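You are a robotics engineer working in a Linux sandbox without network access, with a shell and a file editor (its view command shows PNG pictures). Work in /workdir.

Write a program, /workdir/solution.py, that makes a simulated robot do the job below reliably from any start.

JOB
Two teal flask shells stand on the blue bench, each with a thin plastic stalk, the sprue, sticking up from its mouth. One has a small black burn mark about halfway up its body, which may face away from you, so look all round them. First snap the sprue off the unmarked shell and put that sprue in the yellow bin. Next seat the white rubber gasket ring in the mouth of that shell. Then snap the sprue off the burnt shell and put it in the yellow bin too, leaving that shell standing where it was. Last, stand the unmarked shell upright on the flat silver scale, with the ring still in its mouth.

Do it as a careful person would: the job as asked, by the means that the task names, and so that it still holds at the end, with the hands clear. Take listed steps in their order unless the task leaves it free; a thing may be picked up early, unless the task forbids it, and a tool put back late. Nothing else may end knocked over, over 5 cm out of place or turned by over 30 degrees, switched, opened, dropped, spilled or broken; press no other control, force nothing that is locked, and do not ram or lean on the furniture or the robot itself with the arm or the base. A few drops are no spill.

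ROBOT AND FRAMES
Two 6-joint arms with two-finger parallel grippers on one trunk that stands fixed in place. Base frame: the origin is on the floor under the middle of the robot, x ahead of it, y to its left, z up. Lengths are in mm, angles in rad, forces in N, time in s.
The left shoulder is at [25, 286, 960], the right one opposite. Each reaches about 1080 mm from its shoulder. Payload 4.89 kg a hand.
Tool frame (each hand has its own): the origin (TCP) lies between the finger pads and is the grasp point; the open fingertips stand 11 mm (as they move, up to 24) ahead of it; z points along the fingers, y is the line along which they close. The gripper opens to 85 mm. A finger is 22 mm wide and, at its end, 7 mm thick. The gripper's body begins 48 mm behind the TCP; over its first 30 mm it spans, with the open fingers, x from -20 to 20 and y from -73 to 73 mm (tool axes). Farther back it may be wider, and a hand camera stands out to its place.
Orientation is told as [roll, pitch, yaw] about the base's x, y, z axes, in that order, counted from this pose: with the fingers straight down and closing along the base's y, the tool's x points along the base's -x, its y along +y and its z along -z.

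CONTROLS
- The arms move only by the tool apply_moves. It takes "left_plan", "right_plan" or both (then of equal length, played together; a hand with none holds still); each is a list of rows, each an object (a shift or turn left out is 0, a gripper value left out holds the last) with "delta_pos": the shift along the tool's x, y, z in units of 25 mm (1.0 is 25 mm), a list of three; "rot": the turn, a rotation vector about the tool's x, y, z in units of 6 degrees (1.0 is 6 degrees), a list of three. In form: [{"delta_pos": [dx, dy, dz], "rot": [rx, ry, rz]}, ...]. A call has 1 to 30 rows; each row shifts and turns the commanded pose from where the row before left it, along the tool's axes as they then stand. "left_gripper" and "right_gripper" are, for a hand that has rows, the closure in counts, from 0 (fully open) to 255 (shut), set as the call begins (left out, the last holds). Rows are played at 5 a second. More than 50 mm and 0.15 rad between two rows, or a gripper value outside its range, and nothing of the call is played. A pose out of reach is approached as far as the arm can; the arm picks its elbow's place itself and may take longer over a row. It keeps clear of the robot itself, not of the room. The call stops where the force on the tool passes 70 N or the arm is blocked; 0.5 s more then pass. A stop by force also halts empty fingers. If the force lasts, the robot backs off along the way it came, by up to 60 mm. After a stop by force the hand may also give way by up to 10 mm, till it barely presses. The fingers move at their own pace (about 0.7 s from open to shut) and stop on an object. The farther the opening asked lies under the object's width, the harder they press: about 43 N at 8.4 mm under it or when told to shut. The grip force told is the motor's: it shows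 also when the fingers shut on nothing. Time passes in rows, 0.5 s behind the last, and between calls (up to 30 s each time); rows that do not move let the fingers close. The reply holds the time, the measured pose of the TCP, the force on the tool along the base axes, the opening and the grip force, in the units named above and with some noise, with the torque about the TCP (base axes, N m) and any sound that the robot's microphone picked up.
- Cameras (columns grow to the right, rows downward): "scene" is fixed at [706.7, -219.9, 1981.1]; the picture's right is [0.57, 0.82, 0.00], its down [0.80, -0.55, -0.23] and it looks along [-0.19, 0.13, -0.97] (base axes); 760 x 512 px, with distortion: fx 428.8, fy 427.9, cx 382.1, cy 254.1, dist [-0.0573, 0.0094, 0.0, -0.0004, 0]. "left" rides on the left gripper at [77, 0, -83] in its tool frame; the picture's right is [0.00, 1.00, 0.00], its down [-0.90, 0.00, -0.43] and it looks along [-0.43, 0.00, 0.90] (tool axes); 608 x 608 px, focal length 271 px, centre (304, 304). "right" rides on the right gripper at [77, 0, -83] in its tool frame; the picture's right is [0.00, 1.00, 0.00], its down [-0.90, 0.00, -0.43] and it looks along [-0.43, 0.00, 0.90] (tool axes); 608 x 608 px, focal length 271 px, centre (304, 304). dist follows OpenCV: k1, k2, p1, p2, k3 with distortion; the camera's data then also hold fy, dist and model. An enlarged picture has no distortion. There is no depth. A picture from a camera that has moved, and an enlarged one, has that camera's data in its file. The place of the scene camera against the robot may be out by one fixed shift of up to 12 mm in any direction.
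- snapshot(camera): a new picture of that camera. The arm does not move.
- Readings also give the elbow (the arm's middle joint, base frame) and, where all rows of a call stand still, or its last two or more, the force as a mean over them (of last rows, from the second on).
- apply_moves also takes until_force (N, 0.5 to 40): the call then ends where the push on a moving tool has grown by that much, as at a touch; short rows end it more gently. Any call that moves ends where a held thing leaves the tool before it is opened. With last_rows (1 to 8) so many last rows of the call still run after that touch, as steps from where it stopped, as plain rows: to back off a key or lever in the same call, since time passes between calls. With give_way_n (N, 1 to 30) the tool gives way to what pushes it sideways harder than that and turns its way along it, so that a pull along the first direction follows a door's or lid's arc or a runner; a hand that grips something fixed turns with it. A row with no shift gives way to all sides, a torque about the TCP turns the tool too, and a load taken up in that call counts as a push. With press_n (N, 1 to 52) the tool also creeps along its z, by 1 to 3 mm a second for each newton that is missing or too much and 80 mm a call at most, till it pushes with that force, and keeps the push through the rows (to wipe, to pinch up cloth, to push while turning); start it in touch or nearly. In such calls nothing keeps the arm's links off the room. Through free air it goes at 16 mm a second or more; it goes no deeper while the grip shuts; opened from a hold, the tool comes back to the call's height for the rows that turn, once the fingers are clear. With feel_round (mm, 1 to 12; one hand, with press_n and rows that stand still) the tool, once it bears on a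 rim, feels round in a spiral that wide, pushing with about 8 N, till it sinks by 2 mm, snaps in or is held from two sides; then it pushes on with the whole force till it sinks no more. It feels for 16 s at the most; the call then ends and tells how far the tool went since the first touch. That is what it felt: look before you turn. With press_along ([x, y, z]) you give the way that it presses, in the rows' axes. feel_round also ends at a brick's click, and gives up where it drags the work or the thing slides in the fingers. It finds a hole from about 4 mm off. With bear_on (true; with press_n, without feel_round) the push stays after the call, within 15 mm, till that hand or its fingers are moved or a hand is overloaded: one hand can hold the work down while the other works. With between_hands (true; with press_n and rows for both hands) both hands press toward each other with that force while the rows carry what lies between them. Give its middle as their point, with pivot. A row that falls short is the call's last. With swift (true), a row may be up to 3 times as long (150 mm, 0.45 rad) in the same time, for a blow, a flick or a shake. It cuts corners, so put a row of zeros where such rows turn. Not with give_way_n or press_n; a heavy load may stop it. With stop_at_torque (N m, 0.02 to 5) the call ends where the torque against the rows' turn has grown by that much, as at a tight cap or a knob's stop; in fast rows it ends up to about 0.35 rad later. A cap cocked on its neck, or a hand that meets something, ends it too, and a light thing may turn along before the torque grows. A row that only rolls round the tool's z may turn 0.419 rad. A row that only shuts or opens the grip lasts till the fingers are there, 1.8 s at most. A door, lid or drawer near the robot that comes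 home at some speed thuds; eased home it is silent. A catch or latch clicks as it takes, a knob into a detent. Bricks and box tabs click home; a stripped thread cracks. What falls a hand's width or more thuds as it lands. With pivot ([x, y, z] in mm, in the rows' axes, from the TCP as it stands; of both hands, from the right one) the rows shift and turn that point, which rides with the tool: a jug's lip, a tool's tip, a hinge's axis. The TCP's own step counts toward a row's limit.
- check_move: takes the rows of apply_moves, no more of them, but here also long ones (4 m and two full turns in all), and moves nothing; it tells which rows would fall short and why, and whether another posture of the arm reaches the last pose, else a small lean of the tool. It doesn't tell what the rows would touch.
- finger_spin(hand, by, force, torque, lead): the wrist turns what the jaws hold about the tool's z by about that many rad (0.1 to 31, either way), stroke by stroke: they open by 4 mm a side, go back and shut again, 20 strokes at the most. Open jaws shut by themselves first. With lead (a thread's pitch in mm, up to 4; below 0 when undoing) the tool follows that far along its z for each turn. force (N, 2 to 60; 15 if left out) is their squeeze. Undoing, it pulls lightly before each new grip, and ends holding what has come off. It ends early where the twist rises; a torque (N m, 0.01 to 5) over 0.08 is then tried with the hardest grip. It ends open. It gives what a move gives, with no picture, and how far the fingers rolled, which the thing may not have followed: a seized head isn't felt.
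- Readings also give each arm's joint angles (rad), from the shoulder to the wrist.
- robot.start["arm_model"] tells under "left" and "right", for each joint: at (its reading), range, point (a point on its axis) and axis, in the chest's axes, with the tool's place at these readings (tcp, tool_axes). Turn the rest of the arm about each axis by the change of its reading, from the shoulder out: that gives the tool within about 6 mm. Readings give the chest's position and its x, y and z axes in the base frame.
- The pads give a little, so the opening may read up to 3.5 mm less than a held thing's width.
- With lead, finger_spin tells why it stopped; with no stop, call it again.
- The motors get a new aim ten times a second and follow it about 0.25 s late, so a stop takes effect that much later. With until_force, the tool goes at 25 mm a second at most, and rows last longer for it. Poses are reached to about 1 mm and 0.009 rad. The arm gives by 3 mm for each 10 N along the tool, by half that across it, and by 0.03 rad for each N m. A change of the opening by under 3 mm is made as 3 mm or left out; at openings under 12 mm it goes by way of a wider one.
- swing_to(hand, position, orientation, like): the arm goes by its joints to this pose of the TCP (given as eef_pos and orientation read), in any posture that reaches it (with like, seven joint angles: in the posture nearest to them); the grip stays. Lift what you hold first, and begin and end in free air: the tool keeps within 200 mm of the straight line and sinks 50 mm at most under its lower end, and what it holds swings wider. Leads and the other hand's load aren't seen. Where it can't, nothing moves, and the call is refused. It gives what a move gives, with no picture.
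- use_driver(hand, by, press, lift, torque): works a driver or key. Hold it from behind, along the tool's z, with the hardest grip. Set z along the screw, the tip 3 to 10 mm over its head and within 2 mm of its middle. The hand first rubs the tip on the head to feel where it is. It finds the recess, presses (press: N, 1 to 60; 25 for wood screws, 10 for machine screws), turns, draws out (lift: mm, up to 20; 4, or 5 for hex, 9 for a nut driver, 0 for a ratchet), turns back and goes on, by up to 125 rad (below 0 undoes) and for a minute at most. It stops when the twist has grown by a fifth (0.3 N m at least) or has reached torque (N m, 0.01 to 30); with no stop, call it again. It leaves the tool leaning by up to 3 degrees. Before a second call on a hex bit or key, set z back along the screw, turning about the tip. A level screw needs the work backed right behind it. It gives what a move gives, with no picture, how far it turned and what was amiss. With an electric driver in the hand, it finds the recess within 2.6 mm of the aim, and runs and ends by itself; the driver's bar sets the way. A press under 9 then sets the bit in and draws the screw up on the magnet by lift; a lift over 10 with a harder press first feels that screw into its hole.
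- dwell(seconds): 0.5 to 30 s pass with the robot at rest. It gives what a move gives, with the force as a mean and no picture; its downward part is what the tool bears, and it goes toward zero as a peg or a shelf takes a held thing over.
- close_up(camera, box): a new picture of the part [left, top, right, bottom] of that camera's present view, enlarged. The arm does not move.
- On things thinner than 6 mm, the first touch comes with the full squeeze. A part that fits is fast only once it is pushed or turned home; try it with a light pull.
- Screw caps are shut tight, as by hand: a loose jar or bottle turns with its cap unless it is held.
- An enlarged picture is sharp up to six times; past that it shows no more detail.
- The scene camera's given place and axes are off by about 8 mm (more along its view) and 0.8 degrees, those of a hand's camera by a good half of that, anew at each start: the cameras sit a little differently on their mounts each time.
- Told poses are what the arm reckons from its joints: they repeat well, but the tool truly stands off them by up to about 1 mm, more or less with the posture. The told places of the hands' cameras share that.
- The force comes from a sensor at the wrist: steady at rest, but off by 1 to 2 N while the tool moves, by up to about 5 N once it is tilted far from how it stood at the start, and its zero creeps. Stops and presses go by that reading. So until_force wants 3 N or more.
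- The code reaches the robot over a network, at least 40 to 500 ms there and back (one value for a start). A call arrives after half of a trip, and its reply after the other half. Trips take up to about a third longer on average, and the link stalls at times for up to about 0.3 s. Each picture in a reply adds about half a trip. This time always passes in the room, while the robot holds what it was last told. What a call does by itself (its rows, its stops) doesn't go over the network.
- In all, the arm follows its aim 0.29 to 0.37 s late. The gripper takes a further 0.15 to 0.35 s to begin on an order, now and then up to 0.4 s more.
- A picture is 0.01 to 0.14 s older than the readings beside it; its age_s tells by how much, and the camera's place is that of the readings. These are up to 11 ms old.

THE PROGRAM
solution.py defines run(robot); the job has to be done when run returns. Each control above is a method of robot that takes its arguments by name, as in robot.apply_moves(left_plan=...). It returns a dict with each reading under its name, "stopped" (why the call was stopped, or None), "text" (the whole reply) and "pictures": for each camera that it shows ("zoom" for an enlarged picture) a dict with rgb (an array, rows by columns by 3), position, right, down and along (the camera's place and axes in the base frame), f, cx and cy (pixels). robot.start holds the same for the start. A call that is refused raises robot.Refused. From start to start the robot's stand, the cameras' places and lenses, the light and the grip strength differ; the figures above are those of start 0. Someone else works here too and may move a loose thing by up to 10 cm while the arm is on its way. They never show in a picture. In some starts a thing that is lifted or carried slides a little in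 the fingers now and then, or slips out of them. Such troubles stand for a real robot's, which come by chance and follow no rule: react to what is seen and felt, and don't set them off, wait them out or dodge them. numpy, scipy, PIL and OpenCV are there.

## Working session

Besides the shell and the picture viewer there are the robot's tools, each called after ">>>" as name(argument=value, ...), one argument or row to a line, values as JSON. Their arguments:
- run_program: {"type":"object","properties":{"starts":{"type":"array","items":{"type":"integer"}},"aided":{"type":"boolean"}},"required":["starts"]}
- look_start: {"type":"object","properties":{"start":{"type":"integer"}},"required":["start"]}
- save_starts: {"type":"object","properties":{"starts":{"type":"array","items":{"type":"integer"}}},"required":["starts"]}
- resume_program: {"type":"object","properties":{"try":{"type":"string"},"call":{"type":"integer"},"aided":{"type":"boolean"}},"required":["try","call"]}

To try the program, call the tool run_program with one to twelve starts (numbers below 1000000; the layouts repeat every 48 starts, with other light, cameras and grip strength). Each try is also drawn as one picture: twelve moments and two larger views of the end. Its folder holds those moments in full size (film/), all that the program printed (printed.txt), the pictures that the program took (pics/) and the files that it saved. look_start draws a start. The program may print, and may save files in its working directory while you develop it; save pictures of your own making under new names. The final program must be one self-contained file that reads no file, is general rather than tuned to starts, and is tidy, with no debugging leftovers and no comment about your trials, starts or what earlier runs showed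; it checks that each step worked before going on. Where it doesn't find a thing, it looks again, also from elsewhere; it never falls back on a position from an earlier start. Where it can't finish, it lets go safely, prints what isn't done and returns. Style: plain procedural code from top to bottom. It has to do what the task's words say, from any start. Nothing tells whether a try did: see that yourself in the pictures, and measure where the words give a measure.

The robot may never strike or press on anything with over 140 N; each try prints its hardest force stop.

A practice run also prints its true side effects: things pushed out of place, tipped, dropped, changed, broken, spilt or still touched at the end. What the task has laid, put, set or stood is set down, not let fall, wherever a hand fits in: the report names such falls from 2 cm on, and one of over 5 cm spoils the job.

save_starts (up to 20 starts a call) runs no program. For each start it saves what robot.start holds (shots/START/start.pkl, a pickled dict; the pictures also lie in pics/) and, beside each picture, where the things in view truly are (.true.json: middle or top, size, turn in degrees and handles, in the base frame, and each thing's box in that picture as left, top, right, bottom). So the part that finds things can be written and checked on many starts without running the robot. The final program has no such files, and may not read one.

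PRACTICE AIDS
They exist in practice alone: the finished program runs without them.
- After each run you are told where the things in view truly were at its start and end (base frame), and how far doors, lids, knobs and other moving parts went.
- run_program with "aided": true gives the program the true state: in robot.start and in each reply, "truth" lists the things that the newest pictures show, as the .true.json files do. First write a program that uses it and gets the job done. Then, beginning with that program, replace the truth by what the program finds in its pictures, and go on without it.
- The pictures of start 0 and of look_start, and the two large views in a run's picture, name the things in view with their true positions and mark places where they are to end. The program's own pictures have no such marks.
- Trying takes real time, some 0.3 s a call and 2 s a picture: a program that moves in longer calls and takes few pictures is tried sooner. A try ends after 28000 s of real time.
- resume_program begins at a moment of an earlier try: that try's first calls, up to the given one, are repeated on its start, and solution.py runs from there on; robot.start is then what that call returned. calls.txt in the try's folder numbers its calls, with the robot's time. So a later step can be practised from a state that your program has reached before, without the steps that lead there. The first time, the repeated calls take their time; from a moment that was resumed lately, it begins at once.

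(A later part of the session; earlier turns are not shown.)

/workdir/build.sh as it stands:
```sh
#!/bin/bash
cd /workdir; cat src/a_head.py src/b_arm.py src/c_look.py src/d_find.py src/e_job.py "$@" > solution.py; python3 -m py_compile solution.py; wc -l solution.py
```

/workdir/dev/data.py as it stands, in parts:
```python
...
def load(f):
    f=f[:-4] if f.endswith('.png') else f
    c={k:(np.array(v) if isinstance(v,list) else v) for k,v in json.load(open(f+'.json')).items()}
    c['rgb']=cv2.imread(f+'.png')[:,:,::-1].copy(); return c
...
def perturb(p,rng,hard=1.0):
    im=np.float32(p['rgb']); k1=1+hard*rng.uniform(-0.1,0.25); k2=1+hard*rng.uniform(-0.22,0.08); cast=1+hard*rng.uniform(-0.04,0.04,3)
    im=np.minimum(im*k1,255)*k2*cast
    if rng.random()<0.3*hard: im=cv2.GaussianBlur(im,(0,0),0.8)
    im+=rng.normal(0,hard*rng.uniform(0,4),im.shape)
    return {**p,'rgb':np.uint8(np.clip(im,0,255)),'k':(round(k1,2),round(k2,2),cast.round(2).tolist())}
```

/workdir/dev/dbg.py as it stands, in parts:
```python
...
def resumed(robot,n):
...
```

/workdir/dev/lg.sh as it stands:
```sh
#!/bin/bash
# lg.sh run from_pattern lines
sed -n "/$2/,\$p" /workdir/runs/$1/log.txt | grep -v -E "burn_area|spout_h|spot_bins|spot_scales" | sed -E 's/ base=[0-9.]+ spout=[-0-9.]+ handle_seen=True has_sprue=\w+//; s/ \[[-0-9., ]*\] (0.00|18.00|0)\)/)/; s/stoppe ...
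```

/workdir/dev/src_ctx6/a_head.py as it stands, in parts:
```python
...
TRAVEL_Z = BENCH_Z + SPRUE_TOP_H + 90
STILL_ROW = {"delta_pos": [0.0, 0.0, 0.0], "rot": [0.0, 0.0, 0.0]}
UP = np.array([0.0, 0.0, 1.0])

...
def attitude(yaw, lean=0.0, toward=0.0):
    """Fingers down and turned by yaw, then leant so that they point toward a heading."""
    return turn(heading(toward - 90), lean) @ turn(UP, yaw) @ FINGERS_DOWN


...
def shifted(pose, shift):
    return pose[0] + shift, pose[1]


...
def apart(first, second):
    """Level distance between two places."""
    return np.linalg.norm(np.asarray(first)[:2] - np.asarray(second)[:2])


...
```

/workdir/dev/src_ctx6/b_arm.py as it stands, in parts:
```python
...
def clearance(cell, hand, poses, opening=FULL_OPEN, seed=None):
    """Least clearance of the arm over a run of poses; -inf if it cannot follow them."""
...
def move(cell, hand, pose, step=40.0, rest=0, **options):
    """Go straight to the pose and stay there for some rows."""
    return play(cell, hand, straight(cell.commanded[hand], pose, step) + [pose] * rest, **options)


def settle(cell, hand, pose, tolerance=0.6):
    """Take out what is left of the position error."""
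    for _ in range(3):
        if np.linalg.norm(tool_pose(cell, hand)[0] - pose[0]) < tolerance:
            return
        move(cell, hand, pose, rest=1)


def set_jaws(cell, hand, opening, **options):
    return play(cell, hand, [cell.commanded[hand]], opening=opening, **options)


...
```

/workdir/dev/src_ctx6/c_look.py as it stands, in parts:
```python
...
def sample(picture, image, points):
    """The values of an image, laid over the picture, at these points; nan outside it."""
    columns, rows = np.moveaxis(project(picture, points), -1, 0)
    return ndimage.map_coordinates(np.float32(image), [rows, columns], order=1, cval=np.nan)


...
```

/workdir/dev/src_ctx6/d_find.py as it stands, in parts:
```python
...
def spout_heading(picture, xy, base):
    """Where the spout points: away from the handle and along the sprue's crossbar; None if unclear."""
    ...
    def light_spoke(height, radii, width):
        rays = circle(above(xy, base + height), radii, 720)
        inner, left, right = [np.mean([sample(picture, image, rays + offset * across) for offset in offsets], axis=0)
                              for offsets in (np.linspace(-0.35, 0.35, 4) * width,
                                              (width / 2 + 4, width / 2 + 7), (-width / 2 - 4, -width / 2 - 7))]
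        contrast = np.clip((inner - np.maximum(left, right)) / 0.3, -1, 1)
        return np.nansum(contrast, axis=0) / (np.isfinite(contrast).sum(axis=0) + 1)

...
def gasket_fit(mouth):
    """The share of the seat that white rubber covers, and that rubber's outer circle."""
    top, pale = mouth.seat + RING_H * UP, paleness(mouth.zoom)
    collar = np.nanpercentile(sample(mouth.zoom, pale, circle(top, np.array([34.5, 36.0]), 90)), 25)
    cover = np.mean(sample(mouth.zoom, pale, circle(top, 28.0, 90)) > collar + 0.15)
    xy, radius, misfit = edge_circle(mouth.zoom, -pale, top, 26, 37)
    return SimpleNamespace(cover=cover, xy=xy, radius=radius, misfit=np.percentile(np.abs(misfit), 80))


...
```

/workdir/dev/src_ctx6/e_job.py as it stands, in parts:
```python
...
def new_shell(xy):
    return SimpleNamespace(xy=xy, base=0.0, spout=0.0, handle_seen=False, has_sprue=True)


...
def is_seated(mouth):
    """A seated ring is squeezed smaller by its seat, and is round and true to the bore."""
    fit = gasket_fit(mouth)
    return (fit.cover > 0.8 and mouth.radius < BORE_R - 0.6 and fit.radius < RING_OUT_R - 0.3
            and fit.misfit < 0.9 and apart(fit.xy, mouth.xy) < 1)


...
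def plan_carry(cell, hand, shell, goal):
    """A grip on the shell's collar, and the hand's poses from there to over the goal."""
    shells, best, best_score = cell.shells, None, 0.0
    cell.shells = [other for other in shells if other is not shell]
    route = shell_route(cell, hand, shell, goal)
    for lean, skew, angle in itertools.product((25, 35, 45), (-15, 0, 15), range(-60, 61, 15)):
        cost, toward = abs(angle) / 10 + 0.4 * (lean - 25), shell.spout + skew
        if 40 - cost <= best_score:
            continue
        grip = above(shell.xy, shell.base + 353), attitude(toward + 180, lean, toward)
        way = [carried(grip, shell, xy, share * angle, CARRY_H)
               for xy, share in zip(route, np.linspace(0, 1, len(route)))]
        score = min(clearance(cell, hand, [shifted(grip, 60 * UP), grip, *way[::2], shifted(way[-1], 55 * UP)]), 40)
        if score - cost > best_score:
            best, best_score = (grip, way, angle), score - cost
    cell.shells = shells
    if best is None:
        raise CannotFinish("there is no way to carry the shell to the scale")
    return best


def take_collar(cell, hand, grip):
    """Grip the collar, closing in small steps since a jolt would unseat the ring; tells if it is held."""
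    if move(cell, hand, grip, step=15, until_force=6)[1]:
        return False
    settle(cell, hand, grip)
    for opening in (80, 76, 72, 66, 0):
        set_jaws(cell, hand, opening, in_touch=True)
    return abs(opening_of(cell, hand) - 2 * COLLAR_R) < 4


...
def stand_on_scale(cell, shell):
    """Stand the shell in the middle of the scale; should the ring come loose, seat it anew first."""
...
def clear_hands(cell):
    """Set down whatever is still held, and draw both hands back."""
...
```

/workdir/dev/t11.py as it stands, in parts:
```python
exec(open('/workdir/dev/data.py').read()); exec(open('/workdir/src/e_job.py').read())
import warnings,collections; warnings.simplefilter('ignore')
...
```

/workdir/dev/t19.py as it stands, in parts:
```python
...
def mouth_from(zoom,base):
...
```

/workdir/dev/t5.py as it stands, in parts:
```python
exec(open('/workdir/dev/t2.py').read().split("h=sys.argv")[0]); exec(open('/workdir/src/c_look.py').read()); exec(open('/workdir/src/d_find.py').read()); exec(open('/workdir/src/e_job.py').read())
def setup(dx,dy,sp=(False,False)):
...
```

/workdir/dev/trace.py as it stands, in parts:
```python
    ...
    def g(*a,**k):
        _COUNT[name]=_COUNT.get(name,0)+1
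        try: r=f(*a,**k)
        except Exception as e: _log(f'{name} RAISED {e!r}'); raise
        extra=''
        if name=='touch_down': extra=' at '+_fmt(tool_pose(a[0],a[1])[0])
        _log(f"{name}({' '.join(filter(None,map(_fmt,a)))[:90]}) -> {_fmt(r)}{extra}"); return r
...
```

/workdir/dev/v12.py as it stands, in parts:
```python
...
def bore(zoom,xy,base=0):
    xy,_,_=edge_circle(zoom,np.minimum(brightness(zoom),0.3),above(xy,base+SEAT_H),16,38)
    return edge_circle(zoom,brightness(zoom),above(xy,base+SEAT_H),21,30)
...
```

```bash
cd /workdir; python3 - <<'EOF'
import re
p='src/e_job.py'; s=open(p).read()
s=s.replace("for opening in (80, 76, 72, 66, 0):","for opening in (80, 76, 74, 72, 69, 66, 0):")
s=s.replace('''    """A seated ring is squeezed smaller by its seat, and is round and true to the bore."""''','''    """A seated ring is squeezed smaller by its seat, is true to the bore, and nowhere bulges out."""''')
s=s.replace("and fit.misfit < 0.9 and apart(fit.xy, mouth.xy) < 1)","and max(fit.misfit, fit.bulge) < 0.9 and apart(fit.xy, mouth.xy) < 1)")
s=s.replace('''        score = min(clearance(cell, hand, [shifted(grip, 60 * UP), grip, *way[::2], shifted(way[-1], 55 * UP)]), 40)
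        if score - cost > best_score:
            best, best_score = (grip, way, angle), score - cost
''','''        room = clearance(cell, hand, [shifted(grip, 60 * UP), grip, *way[::2], shifted(way[-1], 55 * UP)])
        if min(room, 40) - cost > best_score:
            best, best_score = (grip, way, angle), min(room, 40) - cost
''')
open(p,'w').write(s)
p='src/d_find.py'; s=open(p).read()
s=s.replace('''    return SimpleNamespace(cover=cover, xy=xy, radius=radius, misfit=np.percentile(np.abs(misfit), 80))
''','''    return SimpleNamespace(cover=cover, xy=xy, radius=radius, misfit=np.percentile(np.abs(misfit), 80),
                           bulge=ndimage.median_filter(misfit, 9, mode="wrap").max())
''')
s=s.replace('''        inner, left, right = [np.mean([sample(picture, image, rays + offset * across) for offset in offsets], axis=0)
                              for offsets in (np.linspace(-0.35, 0.35, 4) * width,
                                              (width / 2 + 4, width / 2 + 7), (-width / 2 - 4, -width / 2 - 7))]
''','''        beside = width / 2 + np.array([4.0, 7.0])
        inner, left, right = [sample(picture, image, [rays + offset * across for offset in offsets]).mean(axis=0)
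                              for offsets in (np.linspace(-0.35, 0.35, 4) * width, beside, -beside)]
''')
open(p,'w').write(s)
p='src/a_head.py'; s=open(p).read()
s=s.replace('STILL_ROW = {"delta_pos": [0.0, 0.0, 0.0], "rot": [0.0, 0.0, 0.0]}\n','')
open(p,'w').write(s)
EOF
grep -n STILL_ROW src/*; diff -r src dev/src_ctx6
cat > dev/t21.py <<'EOF'
__name__='x'
exec(open('/workdir/dev/t19.py').read())
out=pickle.load(open('/workdir/dev/res_seat.pkl','rb')); rng=np.random.default_rng(0)
bad=[];n=0
for o in out:
    f='/workdir/runs'+o[4]; k=int(f.split('/')[-1][:3])
    if o[0]>0.7 and 'start63' not in f: continue
    z=load(f)
    for i in range(3):
        p=perturb(z,rng); m=mouth_from(p,o[5]); g=gasket_fit(m); n+=1
        if g.bulge>0.7 or g.misfit>0.7 or 'start63/pics/352' in f: print(o[4],p['k'],'bulge %.2f mis %.2f cover %.2f'%(g.bulge,g.misfit,g.cover))
print(n)
# spout_heading unchanged?
import importlib
old={}
exec(open('/workdir/dev/src_ctx6/a_head.py').read()+open('/workdir/dev/src_ctx6/c_look.py').read()+open('/workdir/dev/src_ctx6/d_find.py').read(),old)
p=load('/workdir/runs/054_start63/pics/351_right.png'); print(spout_heading(p,np.array([837.5,-232]),18),old['spout_heading'](p,np.array([837.5,-232]),18))
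EOF
python3 dev/t21.py; grep "measure_mouth" runs/054_start63/log.txt | head -4
```

```text
diff -r src/a_head.py dev/src_ctx6/a_head.py
34a35
> STILL_ROW = {"delta_pos": [0.0, 0.0, 0.0], "rot": [0.0, 0.0, 0.0]}
diff -r src/d_find.py dev/src_ctx6/d_find.py
119,121c119,121
<         beside = width / 2 + np.array([4.0, 7.0])
<         inner, left, right = [sample(picture, image, [rays + offset * across for offset in offsets]).mean(axis=0)
<                               for offsets in (np.linspace(-0.35, 0.35, 4) * width, beside, -beside)]
---
>         inner, left, right = [np.mean([sample(picture, image, rays + offset * across) for offset in offsets], axis=0)
>                               for offsets in (np.linspace(-0.35, 0.35, 4) * width,
>                                               (width / 2 + 4, width / 2 + 7), (-width / 2 - 4, -width / 2 - 7))]
144,145c144
<     return SimpleNamespace(cover=cover, xy=xy, radius=radius, misfit=np.percentile(np.abs(misfit), 80),
<                            bulge=ndimage.median_filter(misfit, 9, mode="wrap").max())
---
>     return SimpleNamespace(cover=cover, xy=xy, radius=radius, misfit=np.percentile(np.abs(misfit), 80))
diff -r src/e_job.py dev/src_ctx6/e_job.py
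418c418
<     """A seated ring is squeezed smaller by its seat, is true to the bore, and nowhere bulges out."""
---
>     """A seated ring is squeezed smaller by its seat, and is round and true to the bore."""
421c421
<             and max(fit.misfit, fit.bulge) < 0.9 and apart(fit.xy, mouth.xy) < 1)
---
>             and fit.misfit < 0.9 and apart(fit.xy, mouth.xy) < 1)
489,491c489,491
<         room = clearance(cell, hand, [shifted(grip, 60 * UP), grip, *way[::2], shifted(way[-1], 55 * UP)])
<         if min(room, 40) - cost > best_score:
<             best, best_score = (grip, way, angle), min(room, 40) - cost
---
>         score = min(clearance(cell, hand, [shifted(grip, 60 * UP), grip, *way[::2], shifted(way[-1], 55 * UP)]), 40)
>         if score - cost > best_score:
>             best, best_score = (grip, way, angle), score - cost
503c503
<     for opening in (80, 76, 74, 72, 69, 66, 0):
---
>     for opening in (80, 76, 72, 66, 0):
/054_start63/pics/352_zoom.png (1.12, 0.86, [0.96, 0.96, 1.03]) bulge 1.28 mis 0.37 cover 1.00
/054_start63/pics/352_zoom.png (1.19, 0.89, [0.98, 0.97, 0.97]) bulge 1.30 mis 0.39 cover 1.00
/054_start63/pics/352_zoom.png (1.07, 0.82, [0.98, 1.02, 1.02]) bulge 1.24 mis 0.39 cover 1.00
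/030_start27/pics/227_zoom.png (1.19, 0.79, [1.03, 1.01, 1.02]) bulge 0.77 mis 0.46 cover 1.00
/030_start27/pics/227_zoom.png (1.19, 1.02, [0.98, 0.97, 0.97]) bulge 0.72 mis 0.48 cover 1.00
486
83.5 83.5
   7.9 c5 measure_mouth(left [587.6, 156.6] 0.00) -> {xy=[588.3, 156.0] radius=27.48 dark=0.29}
  17.4 c10 measure_mouth(left [582.9, 143.6] 0.00) -> {xy=[583.4, 144.1] radius=27.41 dark=0.28}
  46.3 c24 measure_mouth(right [581.6, -347.4] 0.00) -> {xy=[582.0, -347.5] radius=27.78 dark=0.27}
  55.9 c29 measure_mouth(right [587.6, -352.9] 0.00) -> {xy=[587.2, -351.9] radius=27.99 dark=0.27}
```

```bash
cd /workdir; cat > dev/e29.py <<'EOF'

_tc=take_collar; _first=[True]
def take_collar(cell,hand,grip):
    if not _first[0]: return _tc(cell,hand,grip)
    _first[0]=False
    move(cell, hand, grip, step=15, until_force=6); settle(cell, hand, grip)
    for opening in (80, 76, 72, 0): set_jaws(cell, hand, opening, in_touch=True)
    return True
def _body(robot):
    cell=resumed(robot,63); _CELL[0]=cell
    A=new_shell(np.array([586.9,149.9])); A.spout=89.5; A.has_sprue=False; A.handle_seen=True
    B=new_shell(np.array([586.4,-350.6])); B.spout=89.5; B.has_sprue=False
    cell.shells=[A,B]; cell.parked={'left'}; cell.ring_place=np.array([657.,357.])
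    cell.bin=SimpleNamespace(xy=np.array([580.5,-101.3]),yaw=90.0)
    for h,a,b in (('left',[588.3,156.0,27.48],[583.4,144.1,27.41]),('right',[582.0,-347.5,27.78],[587.2,-351.9,27.99])):
        a,b=np.array(a),np.array(b)
        cell.camera_error[h]=np.r_[(a[:2]-b[:2])/2,208*(1-54/(a[2]+b[2]))]@attitude(-90)
    try: stand_on_scale(cell,A); print('done')
    except (CannotFinish,Dropped) as e: print(e)
    clear_hands(cell)
_run=_body
EOF
./build.sh dev/dbg.py dev/trace.py dev/e29.py
```

```text
1430 solution.py
```

>>> resume_program(
  try="054_start63",
  call=292,
  aided=true,
)

```text
start 63: the program ran to its end; ended at 810 s after 155 calls; force stops 0; side effects: none; picture: runs/061_start63/film.png
truly, at the start (base frame, mm): untrimmed flask shell middle [585.0, 126.0, 903.0], turned -90.0 degrees; sprue middle [585.0, 150.0, 1102.0], turned -90.0 degrees; sample bin middle [580.0, -100.0, 782.0], turned 0.0 degrees; gasket ring middle [650.0, 350.0, 723.0]; shell top [585.0, 150.0, 1067.0], turned -90.0 degrees; flask shell with a black burn mark middle [585.0, -374.0, 903.0], turned -90.0 degrees; sprue middle [585.0, -350.0, 1102.0], turned -90.0 degrees; bench scale middle [840.0, -240.0, 729.0], turned -90.0 degrees
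truly, at the end (base frame, mm): untrimmed flask shell middle [837.0, -266.0, 921.0], turned -91.0 degrees; sprue middle [550.0, -123.0, 727.0], turned 177.0 degrees; sample bin middle [580.0, -100.0, 782.0], turned 0.0 degrees; gasket ring middle [838.0, -241.0, 1089.0]; shell top [838.0, -242.0, 1085.0], turned -91.0 degrees; flask shell with a black burn mark middle [586.0, -374.0, 903.0], turned -90.0 degrees; sprue middle [555.0, -95.0, 734.0], turned 130.0 degrees; bench scale middle [840.0, -240.0, 729.0], turned -90.0 degrees
truly, parts that move: air valve of the foil press turns from 90 (shut) to 0 (open) degrees: 0 at the start, 0 to 0 on the way, 0 at the end; bench scale tare button slides from 0 (shut) to 2 (open) mm: -0 at the start, -0 to -0 on the way, -0 at the end; stop button of the foil press slides from 0 (shut) to 6 (open) mm: -0 at the start, -0 to -0 on the way, -0 at the end; stamp button of the foil press slides from 0 (shut) to 6 (open) mm: -0 at the start, -0 to -0 on the way, -0 at the end; dwell switch of the foil press turns from 0 (shut) to 90 (open) degrees: 0 at the start, 0 to 0 on the way, 0 at the end; heat switch of the foil press turns from 0 (shut) to 90 (open) degrees: 90 at the start, 90 to 90 on the way, 90 at the end; power switch of the foil press turns from 0 (shut) to 90 (open) degrees: 90 at the start, 90 to 90 on the way, 90 at the end
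done
t 810.2 {'snap_sprue': 0, 'pick_up_ring': 0, 'take_ring': 0, 'carry_shell': 4, 'look_round': 0, 'find_bin': 0, 'find': 9}
```

```bash
cd /workdir; dev/lg.sh 061_start63 "find" 120 170 | grep -v -E "find\(|plan_carry|stays_put"
```

```text
 563.9 c9 measure_mouth(right) -> {xy=[587.0, 150.0] radius=25.60 dark=0.27}
 563.9 c9 gasket_fit({xy=[587.0, 150.0] radius=25.60 dark=0.27}) -> {cover=1.00 xy=[587.1, 149.7] radius=30.68 misfit=0.17 bulge=0.18}
 563.9 c9 is_seated({xy=[587.0, 150.0] radius=25.60 dark=0.27}) -> True
 580.2 c20    truth gasket ring [587.0, 151.0, 1074.0] None None
 581.5 c21    truth untrimmed flask shell [800.0, -94.0, 946.0] -90.0 0
 581.5 c21    truth gasket ring [801.0, -68.0, 1118.0] None None
 588.3 c22    truth untrimmed flask shell [838.0, -268.0, 947.0] -90.0 0
 588.3 c22    truth gasket ring [839.0, -242.0, 1118.0] None None
 590.8 c23    truth untrimmed flask shell [838.0, -266.0, 946.0] -90.0 0
 595.5 c27 !! ['stopped in row 12 (right hand): the force on the tool change']
 595.5 c27    truth untrimmed flask shell [838.0, -267.0, 921.0] -90.0 0
 595.5 c27    truth gasket ring [838.0, -242.0, 1092.0] None None
 600.7 c29 touch_down(right ([837.3, -242.1, 1081.0],M) 4) -> True at [837.0, -242.5, 1092.2]
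 605.0 c32 carry_shell(right {xy=[837.0, -242.5]} [837.3, ) -> None
 608.7 c36 measure_mouth(right) -> {xy=[837.4, -243.5] radius=24.97 dark=0.60}
 608.7 c36 gasket_fit({xy=[837.4, -243.5] radius=24.97 dark=0.60}) -> {cover=1.00 xy=[837.5, -242.9] radius=31.09 misfit=0.42 bulge=2.53}
 608.7 c36 is_seated({xy=[837.4, -243.5] radius=24.97 dark=0.60}) -> False
 626.9 c47 take_collar(right ([837.4, -243.5, 1091.0],M)) -> True
 626.9 c48    truth untrimmed flask shell [666.0, 107.0, 947.0] -90.0 0
 626.9 c48    truth gasket ring [666.0, 131.0, 1118.0] None None
 633.6 c49    truth untrimmed flask shell [588.0, 128.0, 946.0] -90.0 0
 633.6 c49    truth gasket ring [588.0, 152.0, 1118.0] None None
 638.5 c52 !! ['stopped in row 18 (right hand): the force on the tool change']
 638.5 c52    truth untrimmed flask shell [587.0, 127.0, 903.0] -90.0 0
 638.5 c52    truth gasket ring [587.0, 152.0, 1074.0] None None
 645.0 c54 touch_down(right ([586.9, 149.9, 1063.0],M) 4) -> True at [586.6, 150.2, 1073.6]
 649.1 c57 carry_shell(right {xy=[586.7, 150.1]} [586.9, ) -> None
 652.6 c61 measure_mouth(right) -> {xy=[586.4, 150.9] radius=24.92 dark=0.27}
 652.6 c61 gasket_fit({xy=[586.4, 150.9] radius=24.92 dark=0.27}) -> {cover=0.97 xy=[586.5, 151.6] radius=31.15 misfit=0.63 bulge=2.68}
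 652.6 c61 is_seated({xy=[586.4, 150.9] radius=24.92 dark=0.27}) -> False
 662.3 c65 measure_mouth(left) -> {xy=[587.4, 150.8] radius=24.96 dark=0.27}
 662.3 c65 gasket_fit({xy=[587.4, 150.8] radius=24.96 dark=0.27}) -> {cover=0.97 xy=[587.6, 151.5] radius=31.18 misfit=0.61 bulge=2.69}
 662.3 c65 across_bore({xy=[587.4, 150.8] radius=24.96 dark=0.27}) -> None
 662.3 c65 gasket_fit({xy=[587.4, 150.8] radius=24.96 dark=0.27}) -> {cover=0.97 xy=[587.6, 151.5] radius=31.18 misfit=0.61 bulge=2.69}
 662.3 c65 is_seated({xy=[587.4, 150.8] radius=24.96 dark=0.27}) -> False
 681.1 c77    truth untrimmed flask shell [587.0, 126.0, 901.0] -90.0 0
 681.1 c77    truth gasket ring [587.0, 151.0, 1070.0] None None
 702.2 c88 press_ring(left {xy=[586.4, 150.9]}) -> None
 705.8 c92 measure_mouth(left) -> {xy=[587.4, 149.9] radius=25.68 dark=0.27}
 705.8 c92 gasket_fit({xy=[587.4, 149.9] radius=25.68 dark=0.27}) -> {cover=1.00 xy=[587.5, 149.9] radius=30.78 misfit=0.19 bulge=0.19}
 705.8 c92 is_seated({xy=[587.4, 149.9] radius=25.68 dark=0.27}) -> True
 715.3 c96 measure_mouth(right) -> {xy=[586.1, 150.3] radius=25.74 dark=0.27}
 715.3 c96 gasket_fit({xy=[586.1, 150.3] radius=25.74 dark=0.27}) -> {cover=1.00 xy=[586.2, 150.0] radius=30.79 misfit=0.19 bulge=0.16}
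 715.3 c96 is_seated({xy=[586.1, 150.3] radius=25.74 dark=0.27}) -> True
 735.6 c108 take_collar(right ([586.1, 150.3, 1073.0],M)) -> True
 735.6 c109    truth untrimmed flask shell [801.0, -81.0, 931.0] -92.0 4
 735.6 c109    truth gasket ring [800.0, -69.0, 1100.0] None None
 742.3 c110    truth untrimmed flask shell [838.0, -254.0, 931.0] -92.0 4
 742.3 c110    truth gasket ring [837.0, -243.0, 1100.0] None None
 749.5 c115 !! ['touch 6
 749.5 c115    truth untrimmed flask shell [838.0, -254.0, 924.0] -92.0 4
 749.5 c115    truth gasket ring [837.0, -242.0, 1093.0] None None
 753.5 c117 touch_down(right ([837.3, -242.1, 1081.0],M) 4) -> True at [837.3, -242.1, 1110.2]
 753.5 c118    truth untrimmed flask shell [843.0, -230.0, 921.0] -92.0 0
 753.5 c118    truth gasket ring [844.0, -205.0, 1089.0] None None
 757.9 c120 carry_shell(right {xy=[837.3, -242.2]} [837.3, ) -> None
 762.9 c126 measure_mouth(right) -> {xy=[843.7, -205.4] radius=25.88 dark=0.63}
 762.9 c126 gasket_fit({xy=[843.7, -205.4] radius=25.88 dark=0.63}) -> {cover=1.00 xy=[843.7, -205.6] radius=30.77 misfit=0.24 bulge=0.32}
 762.9 c126 is_seated({xy=[843.7, -205.4] radius=25.88 dark=0.63}) -> True
 783.7 c140 take_collar(right ([843.7, -205.4, 1091.0],M)) -> True
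 783.7 c141    truth untrimmed flask shell [838.0, -267.0, 947.0] -91.0 0
 783.7 c141    truth gasket ring [838.0, -243.0, 1116.0] None None
 790.9 c144 !! ['stopped in row 12 (right hand): the force on the tool change']
 790.9 c144    truth untrimmed flask shell [837.0, -266.0, 921.0] -91.0 0
 790.9 c144    truth gasket ring [838.0, -242.0, 1089.0] None None
 796.1 c146 touch_down(right ([837.3, -242.1, 1081.0],M) 4) -> True at [837.4, -241.6, 1091.3]
 800.3 c149 carry_shell(right {xy=[837.4, -241.7]} [837.3,) -> None
 804.1 c153 measure_mouth(right) -> {xy=[837.2, -241.6] radius=25.89 dark=0.63}
 804.1 c153 gasket_fit({xy=[837.2, -241.6] radius=25.89 dark=0.63}) -> {cover=1.00 xy=[837.2, -242.0] radius=30.80 misfit=0.23 bulge=0.28}
 804.1 c153 is_seated({xy=[837.2, -241.6] radius=25.89 dark=0.63}) -> True
```

```bash
cd /workdir; ./build.sh; awk 'length>115{print FILENAME": "FNR": "length}' solution.py; python3 -m pyflakes solution.py 2>&1 | head; grep -n -i -E "open\(|truth|debug|todo|start [0-9]|trial|pickle|imwrite" solution.py; python3 - <<'EOF'
import ast,re
s=open('/workdir/solution.py').read(); t=ast.parse(s)
names=[]
for n in t.body:
    if isinstance(n,(ast.FunctionDef,ast.ClassDef)): names.append(n.name)
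    elif isinstance(n,ast.Assign):
        for x in ast.walk(n.targets[0]):
            if isinstance(x,ast.Name): names.append(x.id)
print([n for n in names if len(re.findall(r'\b'+n+r'\b',s))<2])
EOF
```

```text
1323 solution.py
python3.13: No module named pyflakes
[]
```

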